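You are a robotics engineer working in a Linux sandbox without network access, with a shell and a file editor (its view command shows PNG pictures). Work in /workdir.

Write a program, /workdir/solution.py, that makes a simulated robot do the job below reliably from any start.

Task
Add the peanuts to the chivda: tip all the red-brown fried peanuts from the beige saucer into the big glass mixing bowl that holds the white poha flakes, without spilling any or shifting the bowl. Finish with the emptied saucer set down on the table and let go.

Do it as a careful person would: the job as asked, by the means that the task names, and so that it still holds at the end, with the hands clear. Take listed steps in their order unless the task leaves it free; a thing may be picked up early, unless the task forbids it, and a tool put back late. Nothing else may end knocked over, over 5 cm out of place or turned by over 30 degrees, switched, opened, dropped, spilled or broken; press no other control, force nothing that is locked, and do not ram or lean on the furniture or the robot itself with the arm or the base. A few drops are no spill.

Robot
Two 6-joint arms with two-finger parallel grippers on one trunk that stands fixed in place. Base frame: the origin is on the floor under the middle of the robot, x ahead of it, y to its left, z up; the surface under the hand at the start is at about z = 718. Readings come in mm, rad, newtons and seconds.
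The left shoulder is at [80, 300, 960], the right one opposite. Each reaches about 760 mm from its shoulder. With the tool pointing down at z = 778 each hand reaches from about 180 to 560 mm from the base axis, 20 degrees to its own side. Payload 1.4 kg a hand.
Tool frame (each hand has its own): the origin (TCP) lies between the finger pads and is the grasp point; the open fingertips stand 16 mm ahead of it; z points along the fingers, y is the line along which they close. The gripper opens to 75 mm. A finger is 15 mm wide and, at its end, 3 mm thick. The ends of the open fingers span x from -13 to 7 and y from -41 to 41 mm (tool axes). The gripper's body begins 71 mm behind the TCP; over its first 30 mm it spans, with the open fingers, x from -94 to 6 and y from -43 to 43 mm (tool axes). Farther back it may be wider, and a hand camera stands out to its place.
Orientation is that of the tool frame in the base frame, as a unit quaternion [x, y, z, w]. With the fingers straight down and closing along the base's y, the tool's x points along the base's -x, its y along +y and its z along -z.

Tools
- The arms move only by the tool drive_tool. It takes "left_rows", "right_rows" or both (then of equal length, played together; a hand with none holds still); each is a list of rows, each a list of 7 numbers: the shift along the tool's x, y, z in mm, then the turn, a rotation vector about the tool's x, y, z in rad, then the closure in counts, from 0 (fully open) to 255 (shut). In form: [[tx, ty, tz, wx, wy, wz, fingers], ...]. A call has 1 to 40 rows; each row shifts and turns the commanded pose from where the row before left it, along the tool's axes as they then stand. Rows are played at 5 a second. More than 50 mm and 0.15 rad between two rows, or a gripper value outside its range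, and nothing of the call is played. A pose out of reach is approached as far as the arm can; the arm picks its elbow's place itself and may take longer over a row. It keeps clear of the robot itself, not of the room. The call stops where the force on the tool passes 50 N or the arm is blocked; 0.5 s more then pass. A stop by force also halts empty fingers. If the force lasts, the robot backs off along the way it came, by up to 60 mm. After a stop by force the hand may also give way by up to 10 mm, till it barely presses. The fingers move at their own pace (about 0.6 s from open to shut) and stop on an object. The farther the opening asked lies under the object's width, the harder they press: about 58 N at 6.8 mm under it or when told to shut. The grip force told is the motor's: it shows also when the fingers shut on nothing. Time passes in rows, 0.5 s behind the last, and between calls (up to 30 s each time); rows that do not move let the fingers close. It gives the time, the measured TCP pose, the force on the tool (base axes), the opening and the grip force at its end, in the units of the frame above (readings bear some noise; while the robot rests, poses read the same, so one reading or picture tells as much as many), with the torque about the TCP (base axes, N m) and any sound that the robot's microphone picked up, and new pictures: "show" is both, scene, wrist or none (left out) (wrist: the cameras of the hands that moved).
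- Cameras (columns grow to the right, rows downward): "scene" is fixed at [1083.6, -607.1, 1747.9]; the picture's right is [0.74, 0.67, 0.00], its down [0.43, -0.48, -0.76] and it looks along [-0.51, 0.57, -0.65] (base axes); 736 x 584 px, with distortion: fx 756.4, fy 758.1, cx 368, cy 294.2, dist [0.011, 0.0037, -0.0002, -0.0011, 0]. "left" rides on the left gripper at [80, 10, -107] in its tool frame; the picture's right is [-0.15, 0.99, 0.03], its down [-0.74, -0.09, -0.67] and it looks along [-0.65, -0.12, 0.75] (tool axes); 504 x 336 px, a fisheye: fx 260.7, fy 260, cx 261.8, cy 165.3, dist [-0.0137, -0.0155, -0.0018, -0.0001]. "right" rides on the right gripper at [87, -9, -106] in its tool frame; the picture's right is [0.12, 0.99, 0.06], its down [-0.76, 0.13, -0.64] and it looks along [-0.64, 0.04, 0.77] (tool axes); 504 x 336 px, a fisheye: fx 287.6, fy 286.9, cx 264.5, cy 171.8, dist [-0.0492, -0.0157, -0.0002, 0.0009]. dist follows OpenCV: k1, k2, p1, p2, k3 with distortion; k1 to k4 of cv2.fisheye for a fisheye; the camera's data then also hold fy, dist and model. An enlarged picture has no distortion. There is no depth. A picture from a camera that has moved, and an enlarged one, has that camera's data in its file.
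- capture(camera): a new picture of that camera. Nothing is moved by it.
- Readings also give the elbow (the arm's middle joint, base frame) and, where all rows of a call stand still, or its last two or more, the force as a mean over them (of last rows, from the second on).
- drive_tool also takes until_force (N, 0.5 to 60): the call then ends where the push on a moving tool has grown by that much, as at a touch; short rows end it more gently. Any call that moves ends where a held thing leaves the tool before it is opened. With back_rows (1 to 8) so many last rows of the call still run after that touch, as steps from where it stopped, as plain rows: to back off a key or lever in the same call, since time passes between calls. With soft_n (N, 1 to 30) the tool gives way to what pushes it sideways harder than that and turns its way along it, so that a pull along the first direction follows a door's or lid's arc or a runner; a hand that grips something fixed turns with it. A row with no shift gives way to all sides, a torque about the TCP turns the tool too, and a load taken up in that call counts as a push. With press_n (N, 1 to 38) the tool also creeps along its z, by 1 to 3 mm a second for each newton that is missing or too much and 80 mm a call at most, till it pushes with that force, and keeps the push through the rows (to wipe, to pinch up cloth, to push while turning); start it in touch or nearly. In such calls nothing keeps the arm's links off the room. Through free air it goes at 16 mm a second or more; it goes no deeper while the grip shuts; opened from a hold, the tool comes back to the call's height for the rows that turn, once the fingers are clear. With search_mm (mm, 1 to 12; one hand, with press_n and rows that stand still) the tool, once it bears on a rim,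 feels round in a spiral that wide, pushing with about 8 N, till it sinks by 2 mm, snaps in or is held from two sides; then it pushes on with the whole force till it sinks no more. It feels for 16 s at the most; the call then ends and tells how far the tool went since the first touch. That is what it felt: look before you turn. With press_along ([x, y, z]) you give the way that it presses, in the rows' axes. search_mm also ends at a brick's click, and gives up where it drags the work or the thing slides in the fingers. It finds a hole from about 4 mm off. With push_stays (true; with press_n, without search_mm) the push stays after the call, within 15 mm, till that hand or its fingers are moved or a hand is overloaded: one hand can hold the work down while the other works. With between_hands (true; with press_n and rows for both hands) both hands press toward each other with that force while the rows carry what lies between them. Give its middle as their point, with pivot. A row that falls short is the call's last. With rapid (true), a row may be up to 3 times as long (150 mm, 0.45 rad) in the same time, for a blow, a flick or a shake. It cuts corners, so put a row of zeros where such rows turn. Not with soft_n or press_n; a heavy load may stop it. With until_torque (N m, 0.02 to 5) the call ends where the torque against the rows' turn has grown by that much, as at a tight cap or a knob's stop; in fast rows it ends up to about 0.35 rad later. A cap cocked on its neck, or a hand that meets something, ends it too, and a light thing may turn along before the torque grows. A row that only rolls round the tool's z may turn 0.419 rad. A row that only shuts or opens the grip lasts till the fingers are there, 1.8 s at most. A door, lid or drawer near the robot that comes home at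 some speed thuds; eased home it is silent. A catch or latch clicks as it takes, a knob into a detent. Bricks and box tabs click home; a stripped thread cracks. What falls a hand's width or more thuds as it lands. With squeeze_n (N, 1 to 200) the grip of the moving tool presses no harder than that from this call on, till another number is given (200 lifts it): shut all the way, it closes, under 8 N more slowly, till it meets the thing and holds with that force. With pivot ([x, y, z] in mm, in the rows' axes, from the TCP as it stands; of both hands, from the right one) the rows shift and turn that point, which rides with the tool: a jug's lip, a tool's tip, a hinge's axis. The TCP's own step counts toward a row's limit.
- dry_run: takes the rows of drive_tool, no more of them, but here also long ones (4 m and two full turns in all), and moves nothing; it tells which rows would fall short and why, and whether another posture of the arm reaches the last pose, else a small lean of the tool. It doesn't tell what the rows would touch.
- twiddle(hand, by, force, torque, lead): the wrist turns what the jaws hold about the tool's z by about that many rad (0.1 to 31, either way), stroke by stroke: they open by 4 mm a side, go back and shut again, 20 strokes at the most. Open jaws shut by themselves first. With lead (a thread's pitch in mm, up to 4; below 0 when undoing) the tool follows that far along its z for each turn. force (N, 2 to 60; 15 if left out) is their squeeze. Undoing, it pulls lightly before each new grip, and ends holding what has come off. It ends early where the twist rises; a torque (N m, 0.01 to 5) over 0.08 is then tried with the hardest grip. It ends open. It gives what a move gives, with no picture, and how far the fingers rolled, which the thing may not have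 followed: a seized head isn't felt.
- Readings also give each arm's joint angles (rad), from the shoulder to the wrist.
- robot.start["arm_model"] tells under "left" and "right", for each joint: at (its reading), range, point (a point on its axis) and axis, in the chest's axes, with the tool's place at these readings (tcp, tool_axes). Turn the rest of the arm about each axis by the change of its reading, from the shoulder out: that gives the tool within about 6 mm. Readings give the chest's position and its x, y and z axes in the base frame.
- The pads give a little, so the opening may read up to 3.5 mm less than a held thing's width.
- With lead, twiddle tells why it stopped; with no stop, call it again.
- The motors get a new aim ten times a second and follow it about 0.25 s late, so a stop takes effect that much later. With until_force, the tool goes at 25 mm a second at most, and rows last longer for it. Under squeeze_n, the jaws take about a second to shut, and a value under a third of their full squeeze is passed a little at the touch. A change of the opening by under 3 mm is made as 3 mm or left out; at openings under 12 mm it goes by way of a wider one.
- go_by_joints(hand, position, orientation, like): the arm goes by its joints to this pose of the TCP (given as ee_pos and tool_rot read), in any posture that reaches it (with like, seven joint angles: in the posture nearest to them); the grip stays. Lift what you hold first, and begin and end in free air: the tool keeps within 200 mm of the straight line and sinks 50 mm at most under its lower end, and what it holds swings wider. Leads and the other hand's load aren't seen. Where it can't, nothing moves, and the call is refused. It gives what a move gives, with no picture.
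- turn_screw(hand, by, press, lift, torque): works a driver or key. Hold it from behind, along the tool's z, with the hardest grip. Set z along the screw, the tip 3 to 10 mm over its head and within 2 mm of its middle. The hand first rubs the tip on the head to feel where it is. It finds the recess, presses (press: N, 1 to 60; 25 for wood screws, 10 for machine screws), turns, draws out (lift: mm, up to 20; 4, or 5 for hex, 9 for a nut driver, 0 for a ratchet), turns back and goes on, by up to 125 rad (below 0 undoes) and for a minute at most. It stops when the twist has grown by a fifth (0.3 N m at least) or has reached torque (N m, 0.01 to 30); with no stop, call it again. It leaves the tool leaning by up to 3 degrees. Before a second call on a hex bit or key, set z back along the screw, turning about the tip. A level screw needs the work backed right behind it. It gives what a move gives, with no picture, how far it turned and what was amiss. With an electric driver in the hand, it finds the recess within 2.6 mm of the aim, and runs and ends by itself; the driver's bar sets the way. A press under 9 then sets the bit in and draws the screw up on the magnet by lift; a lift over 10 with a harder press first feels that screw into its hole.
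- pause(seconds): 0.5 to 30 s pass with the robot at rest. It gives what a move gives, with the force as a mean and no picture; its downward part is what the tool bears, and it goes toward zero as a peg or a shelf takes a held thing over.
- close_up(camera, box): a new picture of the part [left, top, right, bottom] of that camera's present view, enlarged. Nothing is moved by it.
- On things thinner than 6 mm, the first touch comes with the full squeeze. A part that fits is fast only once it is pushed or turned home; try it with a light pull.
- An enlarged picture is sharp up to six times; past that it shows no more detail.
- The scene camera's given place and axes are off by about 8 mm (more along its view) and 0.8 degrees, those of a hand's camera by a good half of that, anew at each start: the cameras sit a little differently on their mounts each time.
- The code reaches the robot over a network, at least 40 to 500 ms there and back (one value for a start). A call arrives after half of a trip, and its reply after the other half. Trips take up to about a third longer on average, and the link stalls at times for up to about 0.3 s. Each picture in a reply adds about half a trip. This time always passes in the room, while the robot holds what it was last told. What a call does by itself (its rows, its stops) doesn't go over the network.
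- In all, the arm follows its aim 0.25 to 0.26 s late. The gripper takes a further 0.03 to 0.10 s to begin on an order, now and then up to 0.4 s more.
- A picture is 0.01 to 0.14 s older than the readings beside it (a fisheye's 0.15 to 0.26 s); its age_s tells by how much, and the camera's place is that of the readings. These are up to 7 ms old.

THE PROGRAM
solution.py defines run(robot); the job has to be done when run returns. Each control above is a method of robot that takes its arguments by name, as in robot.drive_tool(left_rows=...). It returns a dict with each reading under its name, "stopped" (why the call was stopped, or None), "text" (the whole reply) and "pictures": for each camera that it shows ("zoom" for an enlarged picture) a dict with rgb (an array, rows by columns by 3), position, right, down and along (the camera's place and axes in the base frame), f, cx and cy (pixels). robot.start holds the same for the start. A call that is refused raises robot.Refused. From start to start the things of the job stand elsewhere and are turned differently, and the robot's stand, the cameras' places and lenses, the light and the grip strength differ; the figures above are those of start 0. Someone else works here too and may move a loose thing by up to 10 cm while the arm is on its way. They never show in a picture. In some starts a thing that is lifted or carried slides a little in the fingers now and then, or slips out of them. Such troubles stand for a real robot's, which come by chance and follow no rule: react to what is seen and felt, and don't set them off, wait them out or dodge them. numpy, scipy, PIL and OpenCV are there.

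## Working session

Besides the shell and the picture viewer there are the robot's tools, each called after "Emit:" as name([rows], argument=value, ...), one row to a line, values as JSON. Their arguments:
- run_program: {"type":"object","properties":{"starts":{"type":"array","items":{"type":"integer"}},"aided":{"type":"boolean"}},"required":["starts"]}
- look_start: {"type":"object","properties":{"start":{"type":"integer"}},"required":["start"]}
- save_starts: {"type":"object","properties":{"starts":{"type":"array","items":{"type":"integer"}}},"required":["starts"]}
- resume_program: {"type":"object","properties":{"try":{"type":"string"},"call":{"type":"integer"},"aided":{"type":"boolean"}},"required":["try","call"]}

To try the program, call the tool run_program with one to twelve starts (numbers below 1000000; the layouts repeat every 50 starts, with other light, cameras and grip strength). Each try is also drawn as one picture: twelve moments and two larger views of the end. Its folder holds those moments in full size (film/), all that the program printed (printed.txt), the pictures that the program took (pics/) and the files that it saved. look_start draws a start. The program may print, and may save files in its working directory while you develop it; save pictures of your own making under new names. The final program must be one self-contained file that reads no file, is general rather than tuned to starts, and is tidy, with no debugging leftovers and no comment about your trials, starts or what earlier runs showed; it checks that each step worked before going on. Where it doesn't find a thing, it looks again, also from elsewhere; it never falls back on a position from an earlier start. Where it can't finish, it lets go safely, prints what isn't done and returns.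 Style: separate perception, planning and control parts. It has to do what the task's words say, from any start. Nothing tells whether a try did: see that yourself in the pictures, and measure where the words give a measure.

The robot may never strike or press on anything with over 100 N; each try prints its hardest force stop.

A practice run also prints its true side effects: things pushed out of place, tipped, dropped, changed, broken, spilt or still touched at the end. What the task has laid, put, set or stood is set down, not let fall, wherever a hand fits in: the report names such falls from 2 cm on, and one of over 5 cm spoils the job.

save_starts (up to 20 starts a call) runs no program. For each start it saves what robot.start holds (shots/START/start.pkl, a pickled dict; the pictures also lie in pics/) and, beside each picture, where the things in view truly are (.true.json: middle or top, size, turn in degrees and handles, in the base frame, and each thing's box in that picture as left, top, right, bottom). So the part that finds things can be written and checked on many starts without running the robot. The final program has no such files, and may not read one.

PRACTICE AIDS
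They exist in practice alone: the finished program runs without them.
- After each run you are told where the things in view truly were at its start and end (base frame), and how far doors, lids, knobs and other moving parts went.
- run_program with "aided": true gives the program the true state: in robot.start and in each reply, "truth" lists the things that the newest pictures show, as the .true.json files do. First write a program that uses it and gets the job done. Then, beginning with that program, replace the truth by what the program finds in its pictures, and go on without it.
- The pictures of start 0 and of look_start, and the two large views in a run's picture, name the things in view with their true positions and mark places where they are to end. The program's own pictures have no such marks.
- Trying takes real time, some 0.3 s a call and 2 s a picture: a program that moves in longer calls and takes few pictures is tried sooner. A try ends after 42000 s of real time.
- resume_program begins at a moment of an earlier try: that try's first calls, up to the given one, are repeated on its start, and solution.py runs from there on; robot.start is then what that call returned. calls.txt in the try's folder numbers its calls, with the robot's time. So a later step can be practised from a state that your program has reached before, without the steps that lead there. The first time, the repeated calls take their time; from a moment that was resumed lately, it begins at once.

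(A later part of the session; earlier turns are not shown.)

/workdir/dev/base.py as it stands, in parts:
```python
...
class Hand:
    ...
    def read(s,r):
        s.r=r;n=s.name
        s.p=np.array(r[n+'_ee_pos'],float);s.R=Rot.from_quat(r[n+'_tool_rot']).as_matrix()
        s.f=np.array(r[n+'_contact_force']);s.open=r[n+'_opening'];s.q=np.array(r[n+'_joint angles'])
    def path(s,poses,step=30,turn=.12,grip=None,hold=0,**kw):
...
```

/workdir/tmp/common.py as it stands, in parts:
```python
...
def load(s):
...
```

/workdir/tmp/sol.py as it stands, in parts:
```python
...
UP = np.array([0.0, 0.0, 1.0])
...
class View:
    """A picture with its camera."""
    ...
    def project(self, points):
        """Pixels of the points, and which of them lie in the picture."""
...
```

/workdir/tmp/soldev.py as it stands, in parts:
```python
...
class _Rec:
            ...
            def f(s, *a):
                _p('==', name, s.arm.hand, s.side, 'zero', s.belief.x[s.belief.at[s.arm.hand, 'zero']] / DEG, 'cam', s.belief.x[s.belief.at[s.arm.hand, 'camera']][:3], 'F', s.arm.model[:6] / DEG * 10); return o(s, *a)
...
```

View /workdir/tmp/m0.png

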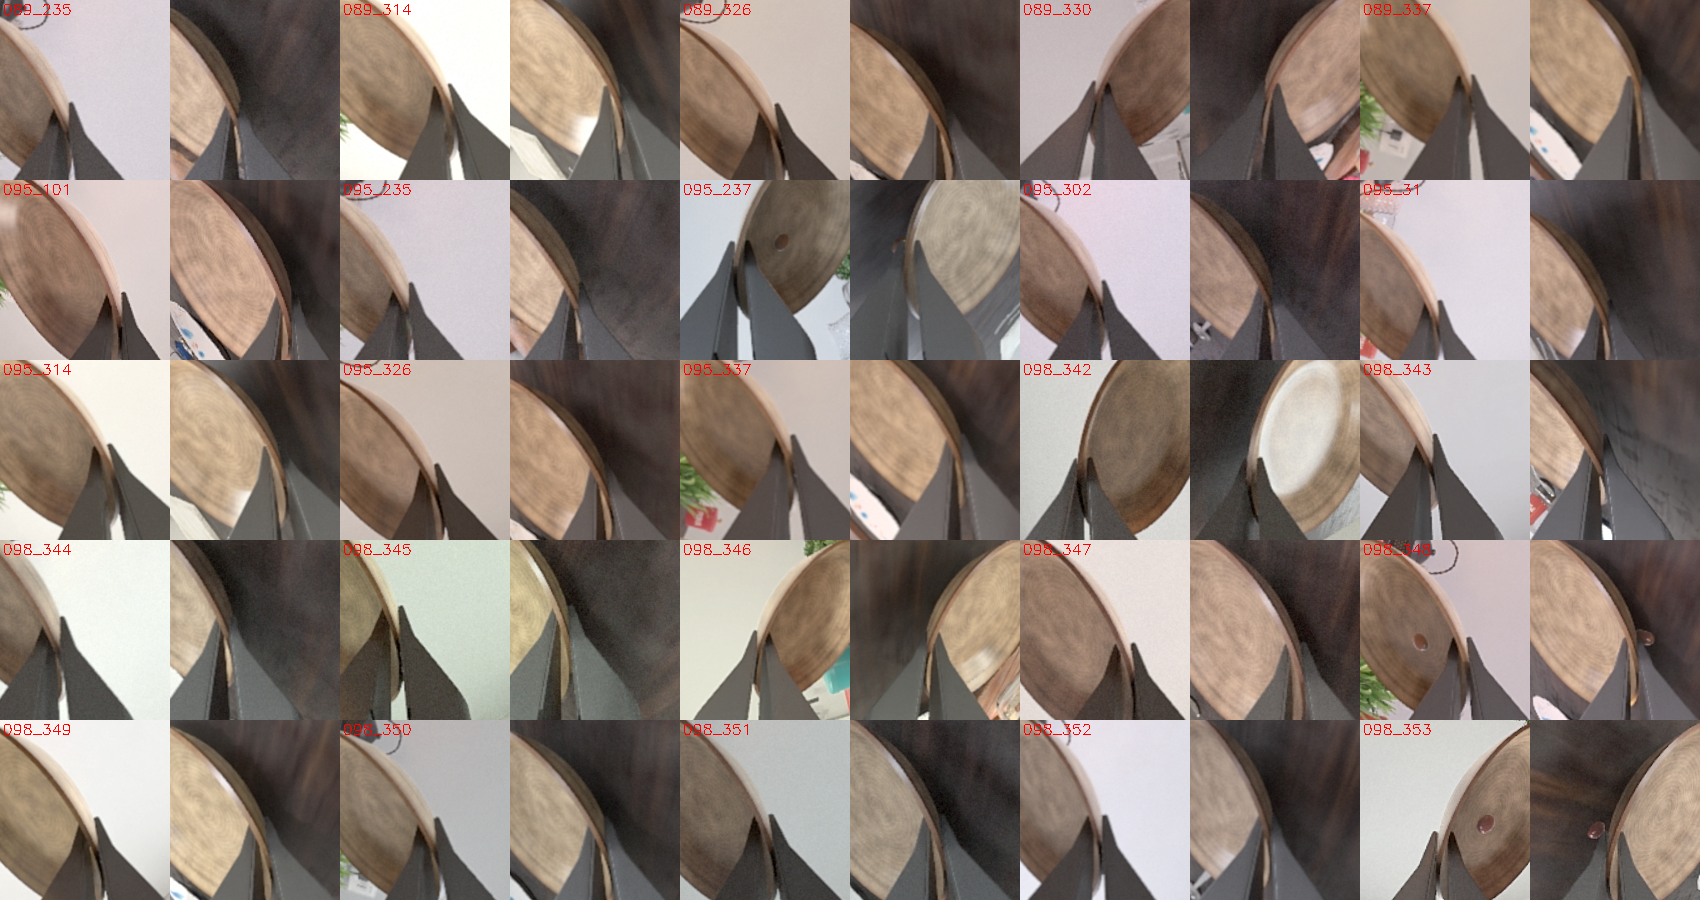

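View /workdir/tmp/m1.png

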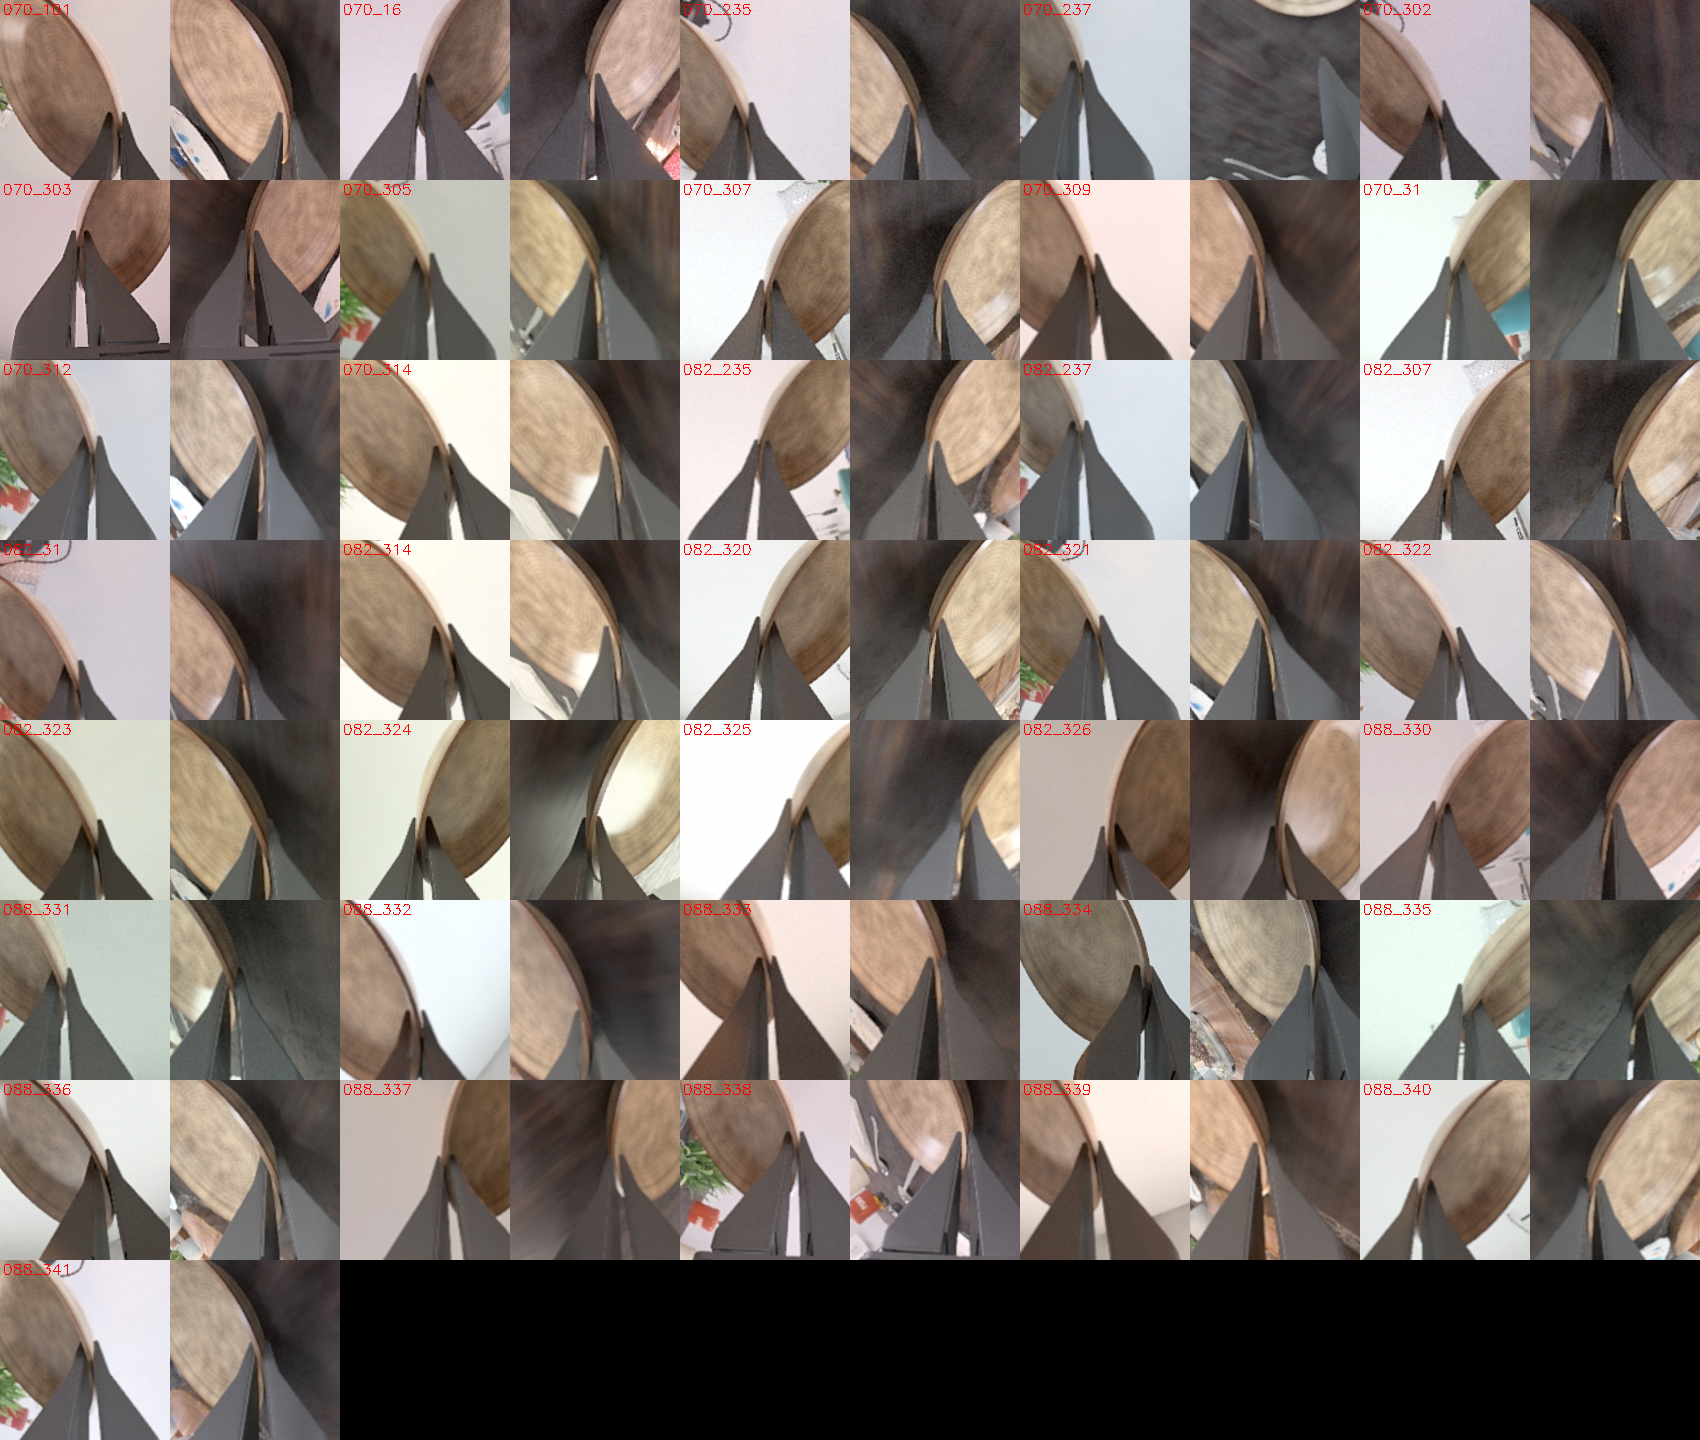

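```bash
cd /workdir && cat > tmp/tri.py <<'E'
import glob,cv2,numpy as np,sys,json
rows=[]
for s in ('098_start353','098_start348','095_start237'):
    d='/workdir/runs/'+s;calls=open(d+'/calls.txt').readlines();n=max(i for i,l in enumerate(calls) if 'pause' in l)
    p=[f for f in sorted(glob.glob(d+'/pics/*.png')) if '/000_' not in f];k=sum('capture' in l for l in calls[:n])
    g=lambda f:(255*(cv2.imread(f)/255)**.7).astype(np.uint8)
    rows.append(np.hstack([cv2.resize(g(f)[60:240,170:350],(360,360),interpolation=cv2.INTER_CUBIC) for f in p[k-4:k+1]]));print([f[-13:] for f in p[k-4:k+1]])
cv2.imwrite('/workdir/tmp/m0.png',np.vstack(rows));print(open(p[k].replace('.png','.json')).read())
E
python3 tmp/tri.py
```

```text
['062_right.png', '065_right.png', '067_right.png', '070_right.png', '076_right.png']
['/049_left.png', '/051_left.png', '/054_left.png', '/056_left.png', '/063_left.png']
['/099_left.png', '/102_left.png', '/104_left.png', '/107_left.png', '/113_left.png']
{"position": [610.7, 239.1, 966.0], "right": [0.7072, -0.196, 0.6793], "down": [-0.6346, -0.5994, 0.4878], "along": [0.3116, -0.7761, -0.5482], "f": 258.5, "cx": 248.7, "cy": 167.4, "fy": 257.8, "dist": [-0.0119, -0.0172, 0.0025, -0.0008], "model": "fisheye", "age_s": 0.179}
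```

View /workdir/tmp/m0.png

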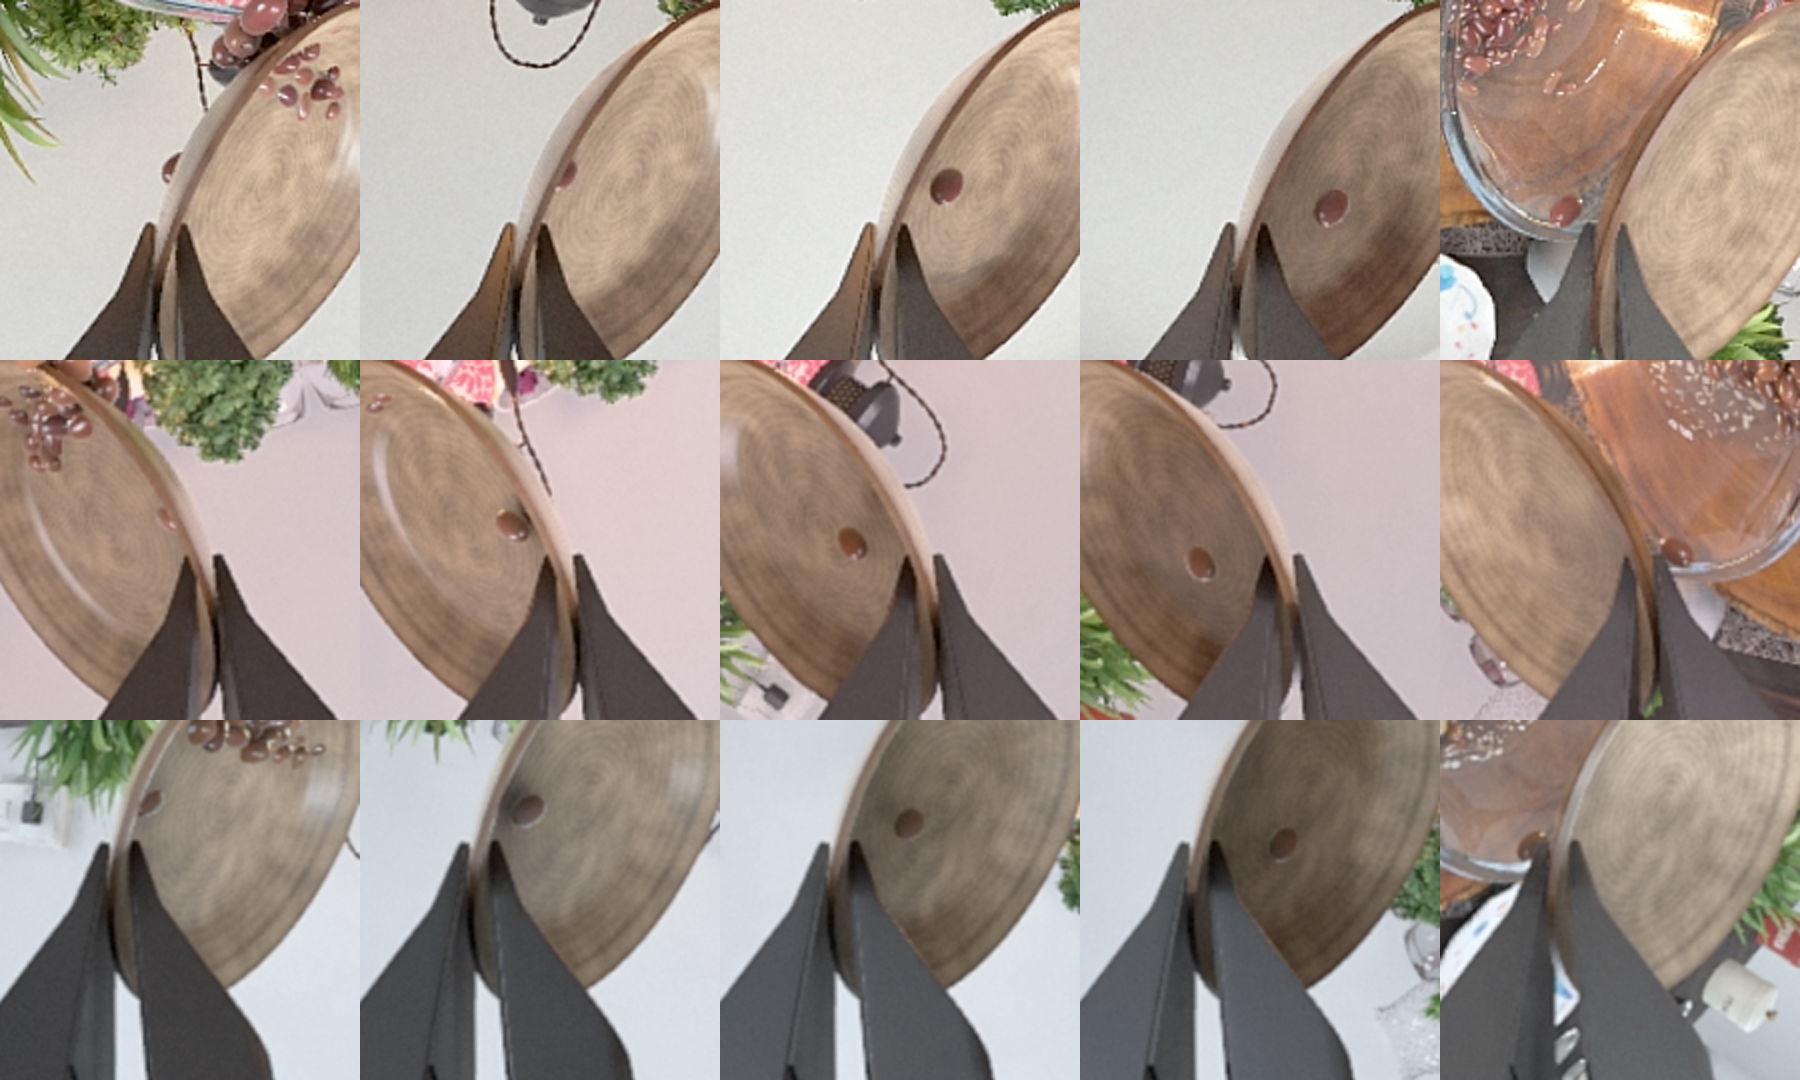

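```bash
cd /workdir && cat > tmp/tri2.py <<'E'
import glob,cv2,numpy as np,sys,json,pickle
sys.path.insert(0,'/workdir/tmp');from sol import *
np.set_printoptions(suppress=True,precision=1)
d='/workdir/runs/095_start237';log=pickle.load(open(d+'/log.pkl','rb'));n=max(i for i,l in enumerate(log) if l[0]=='pause')
C=[i for i,l in enumerate(log) if l[0]=='capture'];k=sum(i<n for i in C);C=C[k-4:k+1]
px=np.array([[147,805],[528-360,810],[909-720,824],[1283-1080,845],[1533-1440,847]])-[0,720];px=px/2+[170,60]
V=[]
for i in C:
    p=dict(log[i][2]['pictures']['left'],rgb=np.zeros((336,504,3)));r=log[i-1][2]
    V.append((View(p),np.array(r['left_ee_pos']),Rotation.from_quat(r['left_tool_rot']).as_matrix()))
for x0 in (-12,-6,0,6,12):
    f=lambda x:np.concatenate([v.project(p+R@[x0,x[0],x[1]]-x[2]*UP)[0]-u for (v,p,R),u in zip(V,px)])
    s=least_squares(f,[5.,15,20],diff_step=1e-3);print(x0,s.x,s.fun)
v,p,R=V[3]
for y in (3.7,-3.7):print(y,(v.project(p+R@(np.array([7,y,14.3])-[-5.3,.5,-.3]))[0]-[170,60])*2+[1080,720])
E
python3 tmp/tri2.py
```

```text
-12 [ 2.6 33.1 23.1] [-0.7 -0.3  0.8  0.2 -0.1 -0.  -0.2 -0.1  0.2  0.1]
-6 [ 3.1 24.6 21.6] [-0.7 -0.3  0.8  0.2 -0.1 -0.  -0.2 -0.1  0.2  0.1]
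0 [ 3.5 16.1 20.1] [-0.7 -0.2  0.8  0.2 -0.  -0.  -0.2 -0.   0.2  0.1]
6 [ 4.   7.6 18.7] [-0.7 -0.2  0.8  0.1 -0.  -0.  -0.3  0.   0.2  0.1]
12 [ 4.4 -0.9 17.2] [-0.7 -0.2  0.8  0.1  0.  -0.1 -0.3  0.1  0.2  0.1]
3.7 [1212.   841.5]
-3.7 [1183.6  843.2]
```

```bash
cd /workdir && cat > tmp/tl.py <<'E'
import glob,cv2,numpy as np,sys,json
rows=[]
for s in ('098_start346','098_start352','095_start326'):
    d='/workdir/runs/'+s;calls=open(d+'/calls.txt').readlines();n=max(i for i,l in enumerate(calls) if 'pause' in l)
    p=[f for f in sorted(glob.glob(d+'/pics/*.png')) if '/000_' not in f];k=sum('capture' in l for l in calls[:n])
    g=lambda f:(255*(cv2.imread(f)/255)**.8).astype(np.uint8)
    rows.append(np.hstack([g(f)[0:280,70:400] for f in [p[k-12],p[k-11],p[k-8],p[k-6],p[k-5]]]))
cv2.imwrite('/workdir/tmp/m0.png',np.vstack(rows))
E
python3 tmp/tl.py
```

```text
(no output)
```

View /workdir/tmp/m0.png

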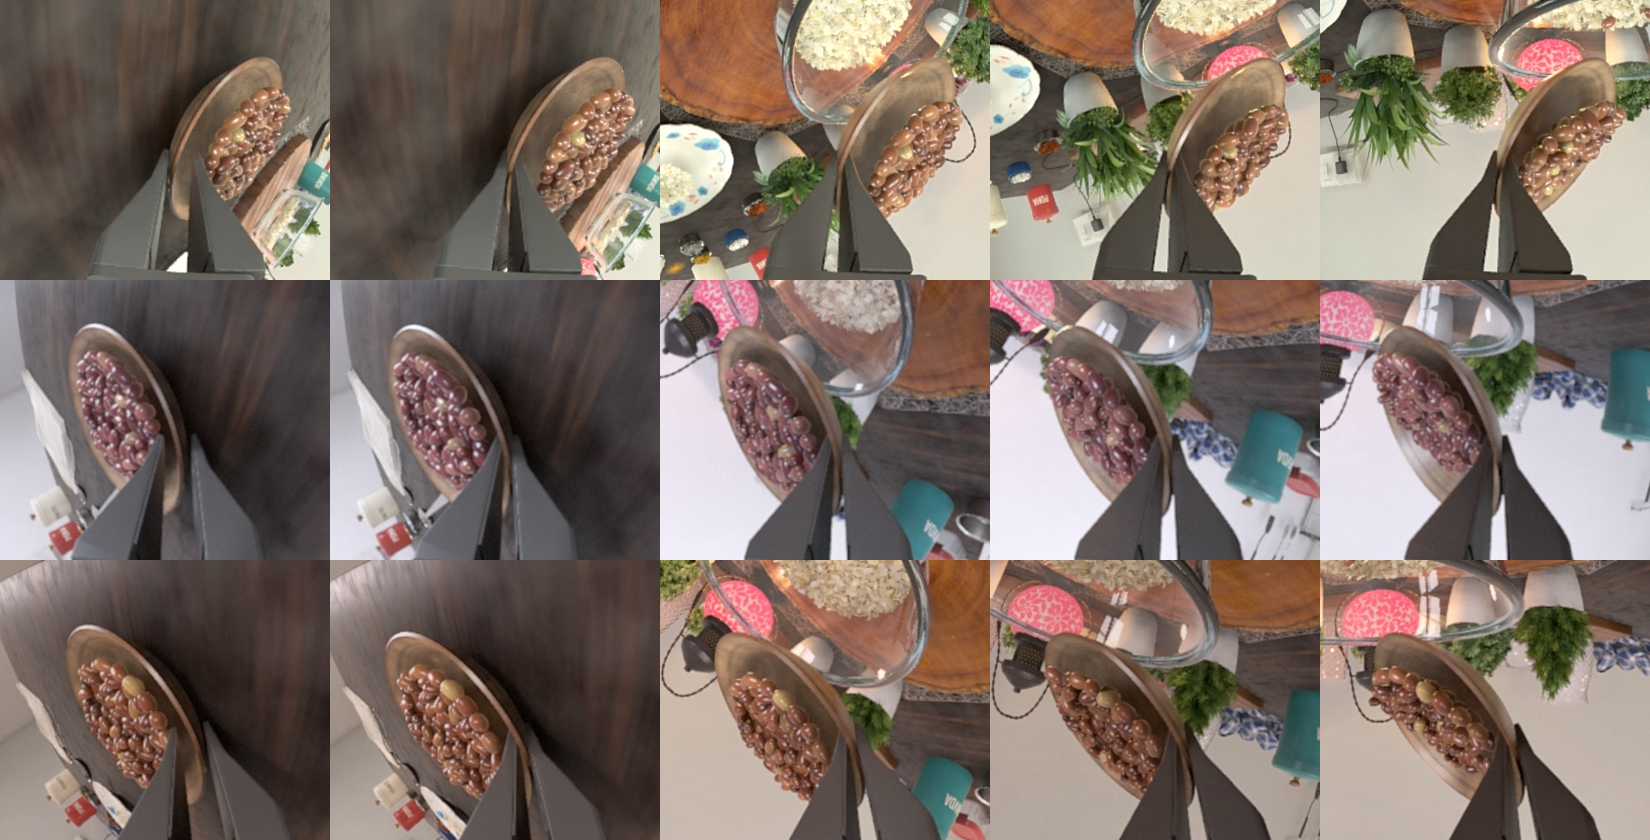

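```bash
cd /workdir && wc -l src/*.py && cat src/a_head.py src/f_job.py
```

```text
  188 src/a_head.py
  318 src/b_see.py
  144 src/c_belief.py
  261 src/d_plan.py
   88 src/e_control.py
  394 src/f_job.py
 1393 total
"""Tips the peanuts from the beige saucer into the glass bowl and sets the saucer down again.

Perception traces the rims of both vessels and fuses them into one belief, which also calibrates
the arm and the cameras. Planning picks a hand, a grip on the saucer's wall and a tipping motion.
Control plays these motions on the soft joints. The job at the end ties the parts together.
Lengths are in mm and angles in rad; a pose is a pair (position, rotation matrix).
"""
from collections import namedtuple
from copy import copy

import cv2
import numpy as np
from scipy import fft
from scipy.ndimage import gaussian_filter, gaussian_filter1d, map_coordinates, maximum_filter
from scipy.optimize import least_squares
from scipy.spatial.transform import Rotation

# ======================================================================================
# Geometry
# ======================================================================================

DEG = np.pi / 180
UP = np.array([0.0, 0.0, 1.0])

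# Balls (x, y, z, radius) in the tool frame that cover the fingers, gripper, wrist and camera.
HAND_BALLS = np.array([
    [-3, 0, 8, 11], [-12, 0, -18, 20], [-16, 0, -48, 26], [-48, 0, -55, 24], [-78, 0, -70, 22],
    [-6, 34, -84, 17], [-6, -34, -84, 17], [-82, 34, -84, 17], [-82, -34, -84, 17], [-6, 0, -84, 17],
    [-44, 30, -84, 20], [-44, -30, -84, 20], [-44, 0, -125, 34], [-44, 0, -166, 45],
    [20, 0, -130, 10], [55, 0, -123, 10], [92, 0, -116, 26]], float)

Circle = namedtuple("Circle", "centre normal radius")


def norm(v):
    return np.linalg.norm(v, axis=-1)


def unit(v):
    return v / np.maximum(norm(v), 1e-12)[..., None]


def wrap(angle):
    return (angle + np.pi) % (2 * np.pi) - np.pi


def heading(angle):
    return np.stack([np.cos(angle), np.sin(angle), np.zeros_like(angle)], -1)


def bearing(v):
    return np.arctan2(v[..., 1], v[..., 0])


def turn(rotvec):
    return Rotation.from_rotvec(rotvec).as_matrix()


def rotvec_of(matrix):
    return Rotation.from_matrix(matrix).as_rotvec()


def about(axis, angle):
    """Rotation matrices about the coordinate axis 0, 1 or 2."""
    i, j = (axis + 1) % 3, (axis + 2) % 3
    m = np.zeros(np.shape(angle) + (3, 3))
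    m[..., axis, axis] = 1
    m[..., i, i] = m[..., j, j] = np.cos(angle)
    m[..., j, i] = np.sin(angle)
    m[..., i, j] = -m[..., j, i]
    return m


def turn_onto(a, b):
    """The least rotation that takes the unit vector a to b."""
    axis = np.cross(a, b)
    return turn(unit(axis) * np.arctan2(norm(axis), a @ b))


def plane_axes(normal):
    first = unit(np.cross(normal, np.eye(3)[np.argmin(abs(normal))]))
    return first, np.cross(normal, first)


def circle_points(circle, count=120):
    a, b = plane_axes(circle.normal)
    t = np.arange(count)[:, None] * 2 * np.pi / count
    return circle.centre + circle.radius * (np.cos(t) * a + np.sin(t) * b)


def placed(pose, points):
    """Points given in the frame of a pose (or of many poses), in the base frame."""
    return pose[0][..., None, :] + points @ np.swapaxes(pose[1], -1, -2)


def segment_gap(points, a, b):
    """Distance of points from the line segment between a and b."""
    along = np.sum((points - a) * (b - a), -1) / np.sum((b - a) ** 2, -1)
    return norm(points - a - np.clip(along, 0, 1)[..., None] * (b - a))


def straight(start, end, count=20):
    """Poses along the straight way between two poses."""
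    t = np.linspace(0, 1, count)[:, None]
    return start[0] + t * (end[0] - start[0]), turn(t * rotvec_of(end[1] @ start[1].T)) @ start[1]


def ramp(value, low, high):
    return np.clip((value - low) / (high - low), 0, 1)


def kalman(x, cov, terms, news, noise):
    """A state and its covariance after a linear measurement that differs by news from what was expected."""
    gain = cov @ terms.T @ np.linalg.inv(terms @ cov @ terms.T + np.eye(len(news)) * np.square(noise))
    rest = np.eye(len(x)) - gain @ terms
    return x + gain @ news, rest @ cov @ rest.T + gain * np.square(noise) @ gain.T


class Chain:
    """Kinematics of one arm. Its joints are: yaw, shoulder, elbow, wrist pitch, wrist bend, roll."""

    SHOULDER, UPPER, FORE, KINK, NECK = 20.0, 264.0, 252.25, 0.2402, 74.0
    HAND = np.array([44.0, 0.0, 166.3])
    MOVING = [0, 1, 3, 4, 5, 6]

    def __init__(self, name, start):
        model = start["arm_model"][name]
        self.outward = 1 if name == "left" else -1
        self.base = np.add(start["chest position"], [*model["point"][0][:2], model["point"][1][2]])
        self.zero, self.tilt = np.zeros(6), np.eye(3)
        ends = np.array([self.joints(q) for q in np.transpose(model["range"])])
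        self.low, self.high = ends.min(0) + 0.07, ends.max(0) - 0.07
        self.low[2] = self.KINK + 0.15

    def corrected(self, zero, shift, tilt):
        """This arm with errors of its joints' zeros and of its foot's place."""
        chain = copy(self)
        chain.zero, chain.base, chain.tilt = zero, self.base + shift, turn([*tilt, 0])
        return chain

    def joints(self, reading):
        s = -self.outward
        return (np.array(reading, float)[self.MOVING] - [0, 0, 0, 0, np.pi / 2, 0]) * [s, 1, 1, 1, s, s]

    def links(self, q):
        """Shoulder, elbow, end of the forearm and middle of the wrist."""
        q = q + self.zero
        out = heading(q[..., 0])
        points = [self.SHOULDER * out]
        for length, lean in ((self.UPPER, q[..., 1]), (self.FORE, q[..., 1] + q[..., 2] - self.KINK),
                             (self.NECK, q[..., 1:4].sum(-1))):
            points.append(points[-1] + length * (np.sin(lean)[..., None] * out + np.cos(lean)[..., None] * UP))
        return self.base + np.stack(points, -2) @ self.tilt.T

    def pose(self, q):
        a = q + self.zero
        rot = (self.tilt @ about(2, a[..., 0]) @ about(1, a[..., 1:4].sum(-1))
               @ about(0, a[..., 4]) @ about(2, a[..., 5]))
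        return self.links(q)[..., 3, :] + rot @ self.HAND, rot

    def solve(self, pose):
        """Joints for a pose. Beyond the reach the elbow comes out past its limit."""
        wrist = (pose[0] - pose[1] @ self.HAND - self.base) @ self.tilt
        yaw = bearing(wrist)
        m = about(2, -yaw) @ self.tilt.T @ pose[1]
        lean = wrap(np.arctan2(m[..., 0, 2], m[..., 2, 2]) - np.pi / 2) + np.pi / 2
        out = norm(wrist[..., :2]) - self.SHOULDER - self.NECK * np.sin(lean)
        rise = wrist[..., 2] - self.NECK * np.cos(lean)
        cos = (out ** 2 + rise ** 2 - self.UPPER ** 2 - self.FORE ** 2) / (2 * self.UPPER * self.FORE)
        fold = np.arccos(np.clip(cos, -1, 1)) - np.maximum(cos - 1, 0)
        shoulder = np.arctan2(out, rise) - np.arctan2(self.FORE * np.sin(fold), self.UPPER + self.FORE * np.cos(fold))
        elbow = fold + self.KINK
        bend, roll = -np.arcsin(np.clip(m[..., 1, 2], -1, 1)), np.arctan2(m[..., 1, 0], m[..., 1, 1])
        return np.stack([yaw, shoulder, elbow, lean - shoulder - elbow, bend, roll], -1) - self.zero

    def margin(self, q):
        """How far the tightest joint is from its limit."""
        return np.minimum(q - self.low, self.high - q).min(-1)

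    def levers(self, q, point):
        """Torque (N m) on each joint from a weight of 1 N at a point of the tool frame."""
        def height(q):
            position, rot = self.pose(q)
            return (position + rot @ point)[..., 2]

        return height(q)[..., None] - height(q[..., None, :] + np.eye(6) / 1000)


# ======================================================================================
# The job
# ======================================================================================

ATTEMPTS, POURS, REGRIPS, PINCHES = 9, 3, 2, 7
AJAR = 15.0                     # the opening for going over the saucer's edge and along its wall
NARROW = 10.0                   # that for going deeper, which leaves a peanut no room beside the wall
WALL_OPENING = (1.5, 8.0)       # what the opening reads with that wall, and nothing else, between the pads
FIRST_TOUCH, SQUEEZE = 6.0, 32.0    # N; a harder or more sudden squeeze jolts the peanuts out
SLIDE_LIMIT = 7.0               # how far the saucer may slide out before it is taken anew
STRAY_LIMIT = 50.0              # how far from its place a fallen saucer may be left
PEANUT_AREA = 10.0              # mm2; a small part of one peanut
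AIMING_STAGES, POURING_STAGES = (2, 4, 4), (6, 7.5, 9, 10.5, 12, 14)

# By about how much the saucer shifts and turns in the tool frame, as it is gripped and as it is carried.
GRIP_DOUBT = np.array([3, 2.5, 5, 2.5 * DEG, 4 * DEG, 5 * DEG])
SLIDE_DOUBT = np.array([2, 0.7, 4, 2 * DEG, 8 * DEG, 3 * DEG])

Tipping = namedtuple("Tipping", "plan bowl stage")


class Impasse(Exception):
    """Trying again would only do harm."""


class Job:
    def __init__(self, robot):
        self.robot = robot
        self.arms = {hand: Arm(robot, hand) for hand in HANDS}
        self.arm, self.side = self.arms[HANDS[0]], 1
        self.hold = None        # the saucer's pose in the fingers, while it is held
        self.tipping = None     # the pour under way, while it is over the bowl
        self.emptied, self.dropped, self.pours, self.regrips = False, False, 0, 0
        self.forget_places()

    def forget_places(self):
        self.belief = Belief({hand: arm.chain for hand, arm in self.arms.items()})
        self.home = None        # the saucer's pose where it stood on the table

    @property
    def chain(self):
        return self.belief.chain(self.arm.hand)

    @property
    def tool(self):
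        return self.chain.pose(self.arm.joints)

    @property
    def saucer(self):
        return self.belief.circle(SAUCER)

    @property
    def bowl(self):
        return self.belief.circle(BOWL)

    @property
    def planned_hold(self):
        return usual_hold(self.side, self.saucer.radius)

    @property
    def held(self):
        """The pose of the saucer in the hand, in the base frame."""
        position, rot = self.tool
        return position + rot @ self.hold.centre, rot @ self.hold.rot

    @property
    def astray(self):
        """Whether the saucer has fallen and come down away from its place."""
        return self.dropped and self.home is not None and norm(self.saucer.centre - self.home[0]) > STRAY_LIMIT

    # ---- Looking ----

    def shoot(self, camera):
        """A new shot, in which what the robot hides is masked."""
        raw = View(self.robot.capture(camera=camera)["pictures"][camera])
        shot = Shot(camera, raw, self.arm.joints)
        if camera != "scene" and self.arm.asked_opening == FULL_OPENING:
            self.belief.calibrate(shot, self.arm.opening)
        view = without_fingers(self.belief.view(shot), self.tool, self.arm.opening)
        if camera == "scene":
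            for hand, arm in self.arms.items():
                view = without_arm(view, self.belief.chain(hand), arm.joints)
        return shot._replace(view=view.seen_from(raw.position, raw.rot))

    def sees(self, kind, shot):
        if self.hold:
            view = self.belief.view(shot).without(placed(self.held, saucer_shell(1.04 * self.saucer.radius)))
            shot = shot._replace(view=view.seen_from(shot.view.position, shot.view.rot))
        return self.belief.locate(kind, shot)

    def finds_both(self, camera):
        shot = self.shoot(camera)
        for kind in (BOWL, SAUCER):
            self.sees(kind, shot)
        return self.belief.known == {BOWL, SAUCER}

    def check_hold(self, doubt=SLIDE_DOUBT):
        """Makes sure that the saucer is still in the fingers, and measures how it lies there."""
        if self.arm.opening < WALL_OPENING[0]:
            raise Setback("the saucer has left the fingers")
        shot = self.shoot(self.arm.hand)
        self.hold = trace_held(self.belief.view(shot), self.tool, self.hold, self.saucer.radius, doubt)
        self.arm.load_point = self.hold.centre - 0.22 * self.saucer.radius * self.hold.rot[:, 2]
        return shot

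    def check_apart(self):
        if norm((self.saucer.centre - self.bowl.centre)[:2]) < self.saucer.radius + self.bowl.radius:
            raise Impasse("the saucer lies in or against the bowl")

    def check_empty(self, view, rim):
        self.emptied = peanut_area(view, rim) < PEANUT_AREA
        if not self.emptied:
            raise Setback("peanuts are left in the saucer")

    # ---- Moving ----

    def move(self, path, pace, **how):
        before = self.arm.joints
        self.arm.follow(path, pace, **how)
        self.belief.arm_moved(self.arm.hand, self.arm.joints - before)

    def move_straight(self, pose, pace, **how):
        self.move(fit_joints(self.chain, straight(self.tool, pose)), pace, **how)

    def travel(self, joints):
        """Takes the empty hand up from the table and on to a posture."""
        table, bowl = self.belief.table(), self.bowl
        rise = min(70 - headroom(self.chain, self.arm.joints, table, bowl), 120)
        if rise > 30:
            self.move_straight(backed_off(self.tool, 0, rise), STEADY)
        if abs(joints - self.arm.joints).max() > 2 * DEG:
            self.move(plan_travel(self.chain, self.arm.joints, joints, table, bowl), BRISK)

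    def look_at(self, target, roll=0.0):
        self.travel(plan_look(self.chain, target, self.belief.table(), self.bowl, roll))

    def park(self):
        other = next(arm for arm in self.arms.values() if arm is not self.arm)
        camera = np.array(self.robot.start["pictures"]["scene"]["position"], float)
        self.travel(plan_parking(self.chain, [self.saucer.centre, self.bowl.centre], other.chain.base, camera))

    def carry(self, pose):
        self.move(fit_joints(self.chain, plan_carry(self.chain, self.hold, self.held, pose), self.hold.centre), STEADY)

    def tip_to(self, goal, pace, arch=0.0):
        plan, bowl, stage = self.tipping
        t = np.linspace(0, 1, 25)
        poses = pour_path(plan, self.hold, self.saucer.radius, bowl, stage + t * (goal - stage))
        poses = backed_off(poses, 0, arch * np.sin(np.pi * t)[:, None])
        lip = self.hold.centre + self.hold.rot @ heading(self.side * (np.pi - plan.lips[int(goal)])) * self.saucer.radius
        self.move(fit_joints(self.chain, poses, lip), pace)
        self.tipping = Tipping(plan, bowl, goal)

    # ---- Steps ----

    def survey(self):
        """Finds both vessels: with the fixed camera, then with the arms out of its way, then with the hands' cameras."""
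        if self.finds_both("scene"):
            return
        for yaw in (10 * DEG, 70 * DEG):
            for self.arm in self.arms.values():
                self.travel(rest_posture(self.arm.chain.outward * yaw))
            if self.finds_both("scene"):
                return
        for self.arm in self.arms.values():
            chain = self.arm.chain
            for yaw, distance in ((70, 400), (35, 400), (0, 550), (-25, 550), (-45, 400)):
                spot = chain.base + distance * heading(chain.outward * yaw * DEG)
                self.look_at(np.r_[spot[:2], self.belief.table() + 100])
                if self.finds_both(self.arm.hand):
                    return
            self.travel(rest_posture(chain.outward * 70 * DEG))
        missing = " and the ".join(sorted({BOWL, SAUCER} - self.belief.known))
        self.forget_places()
        raise Setback(f"the {missing} could not be found")

    def inspect(self, kind):
        """Measures a vessel from close by. Gives the shot that shows it."""
        for roll in (0.0, 50 * DEG, -50 * DEG):
            self.look_at(self.belief.circle(kind).centre, roll)
            shot = self.shoot(self.arm.hand)
            if self.sees(kind, shot):
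                return shot
            self.sees(kind, self.shoot("scene"))
        self.park()
        self.forget_places()
        raise Setback(f"the hand's camera does not show the {kind} where it was seen")

    def prepare(self):
        """Picks the hand for the job, parks the other, and measures the vessels."""
        self.survey()
        self.check_apart()
        _, hand, _ = choose_hand({hand: self.belief.chain(hand) for hand in HANDS}, self.saucer, self.bowl)
        self.arm = self.arms[HANDS[1 - HANDS.index(hand)]]
        self.park()
        self.arm = self.arms[hand]
        self.finds_both("scene")
        for kind in (BOWL, SAUCER):
            self.inspect(kind)
        self.check_apart()
        _, _, self.side = choose_hand({hand: self.chain}, self.saucer, self.bowl)

    def approach(self):
        """Brings the fingers over the saucer's edge, by sight. Gives the heading of the grip."""
        direction = plan_grip(self.chain, self.planned_hold, self.saucer).heading
        self.arm.grip(AJAR)
        self.travel(fit_joints(self.chain, backed_off(self.grip_pose(direction), HOVER[0], HOVER[1] + 40)))
        self.steer(direction, *HOVER, tolerance=8.0)
        self.steer(direction, NEAR)
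        return direction

    def steer(self, direction, back=0.0, rise=0.0, tolerance=2.0):
        """Takes the hand to a place back and up from the grip, and corrects it by what its camera shows."""
        for _ in range(3):
            self.move_straight(backed_off(self.grip_pose(direction), back, rise), STEADY if rise else SLOW)
            if not self.sees(SAUCER, self.shoot(self.arm.hand)):
                raise Setback("the saucer was lost from sight on the way to it")
            miss = norm(backed_off(self.grip_pose(direction), back, rise)[0] - self.tool[0])
            if miss > 5 * tolerance:
                raise Setback("the saucer is no longer where it was")
            if miss < tolerance:
                return

    def grip_pose(self, direction):
        return tool_pose(self.planned_hold, self.saucer.centre, about(2, direction))

    def pinch(self):
        self.arm.grip(0.0, squeeze_n=FIRST_TOUCH)
        self.arm.grip(0.0, squeeze_n=SQUEEZE)
        self.belief.touched(SAUCER)
        if not WALL_OPENING[0] < self.arm.opening < WALL_OPENING[1]:
            raise Setback(f"the fingers closed to {self.arm.opening:.1f} mm, which is not the saucer's wall")

    def seat(self, direction):
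        """Pinches the wall at places along the rim till the pads lie flat on it. Gives the heading of that grip."""
        def angles():
            pads = placed(self.chain.pose(np.array(postures)), np.array([[-PAD, 0, 0]]))[:, 0]
            return bearing(self.saucer.centre - pads)

        postures, openings = [], []
        while True:
            self.steer(direction, SHALLOW)
            self.pinch()
            postures.append(self.arm.joints)
            openings.append(self.arm.opening)
            step = plan_seat(angles(), openings)
            if not step or len(openings) == PINCHES:
                return direction
            self.arm.grip(AJAR)
            self.sees(SAUCER, self.shoot(self.arm.hand))
            direction = choose_flat(self.chain, self.planned_hold, self.saucer, angles()[-1] + step)

    def deepen(self):
        """Slides the nearly shut fingers down the wall, which pushes the peanuts aside, and pinches it there."""
        self.arm.grip(NARROW)
        self.move_straight(backed_off(self.tool, -SHALLOW), SLOW, free=False)
        self.pinch()

    def pick_up(self):
        """Pinches the saucer's wall, takes up its weight and lifts it clear of the table."""
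        direction = self.seat(self.approach())
        self.deepen()
        self.hold, centre, rot = self.planned_hold, self.saucer.centre, about(2, direction)
        if not self.emptied:
            self.home = centre, rot
        self.check_hold(GRIP_DOUBT)
        first_hold = self.hold
        self.move_straight(backed_off(self.tool, 0, 4), SLOW, load=1.0, free=False)
        self.move_straight(tool_pose(self.hold, centre + LIFT * UP, rot), SLOW)
        self.check_hold()
        slid = self.hold.centre[2] - first_hold.centre[2]
        if slid > SLIDE_LIMIT and self.regrips < REGRIPS:
            self.regrips += 1
            self.put_back()
            raise Setback(f"the saucer slid by {slid:.0f} mm in the fingers")

    def line_up(self):
        """Takes the saucer over the bowl and tips it so far that nothing rolls out yet, keeping an eye on the bowl."""
        plan = plan_pour(self.chain, self.hold, self.saucer.radius, self.bowl)
        position, rot = pour_path(plan, self.hold, self.saucer.radius, self.bowl, np.zeros(()))
        self.carry((position + rot @ self.hold.centre, rot @ self.hold.rot))
        self.tipping, seen = Tipping(plan, self.bowl, 0), False
        for stage in AIMING_STAGES:
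            shot = self.check_hold()
            seen |= self.sees(BOWL, shot) or self.sees(BOWL, self.shoot("scene"))
            if norm(self.bowl.centre - self.tipping.bowl.centre) > 15:
                raise Setback("the bowl is no longer where it was")
            self.tipping = self.tipping._replace(bowl=self.bowl)
            self.tip_to(stage, STEADY)
        if not seen:
            self.put_back()
            raise Setback("the bowl was not seen under the saucer")

    def pour(self):
        """Tips the saucer out, levels it and looks into it."""
        self.line_up()
        for stage in POURING_STAGES:
            self.check_hold()
            self.tip_to(stage, SLOW)
        self.arm.wait(1.5)
        self.emptied, self.pours = True, self.pours + 1
        self.level()
        view = self.belief.view(self.check_hold())
        if self.pours < POURS:
            centre, rot = self.held
            self.check_empty(view, Circle(centre, rot[:, 2], self.saucer.radius))

    def level(self):
        if self.tipping and self.tipping.stage:
            self.tip_to(0, BRISK if self.emptied else STEADY, arch=20.0)
        self.tipping = None

    def put_back(self):
        """Sets the saucer down where it stood."""
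        self.level()
        centre, rot = self.home
        self.carry((centre + LIFT * UP, rot))
        self.check_hold()
        self.move_straight(tool_pose(self.hold, centre, rot), SLOW, free=False)
        self.move_straight(tool_pose(self.hold, centre - 1.5 * UP, rot), SLOW, load=0.0, free=False)
        self.let_go()

    def let_go(self):
        """Opens the fingers a little and draws them back along themselves."""
        if self.hold:
            self.belief.released(SAUCER, self.held[0])
        self.hold = self.tipping = None
        self.arm.grip(AJAR)
        self.move_straight(backed_off(self.tool, HOVER[0]), SLOW, load=0.0)
        self.move_straight(backed_off(self.tool, 0, 50), STEADY)
        self.arm.grip(FULL_OPENING)

    def check_result(self):
        """Makes sure that the saucer stands on the table and is empty."""
        if not self.belief.known:
            self.survey()
        view = self.belief.view(self.inspect(SAUCER))
        self.check_apart()
        self.check_empty(view, self.saucer)

    def recover(self):
        """Leaves the saucer level in the hand, or else the hand open and clear of it."""
        if self.hold and self.arm.opening > WALL_OPENING[0]:
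            self.level()
        elif self.arm.asked_opening < FULL_OPENING:
            self.dropped |= self.hold is not None
            self.let_go()

    def attempt(self):
        """Does what is left of the job."""
        self.recover()
        if not self.emptied:
            if not self.hold:
                self.prepare()
                self.pick_up()
            self.pour()
        if self.hold:
            self.put_back()
        self.check_result()
        if self.astray:
            self.pick_up()
            self.put_back()
            self.check_result()
        self.park()

    def give_up(self):
        self.recover()
        if self.hold:
            self.put_back()
        self.park()


def succeeds(robot, action, attempts):
    for _ in range(attempts):
        try:
            action()
            return True
        except (Setback, robot.Refused) as trouble:
            print("Setback:", trouble)
        except Impasse as trouble:
            print("Stopping:", trouble)
            break
    return False


def run(robot):
    job = Job(robot)
    if succeeds(robot, job.attempt, ATTEMPTS):
        print("Done: the saucer was tipped out over the bowl and stands empty on the table.")
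    else:
        succeeds(robot, job.give_up, 3)
        print("Not done:", "the saucer is not seen on the table." if job.emptied else "the peanuts are not all in the bowl.")
    if job.dropped:
        print("The saucer slipped out of the fingers on the way; peanuts may have been spilt.")
```

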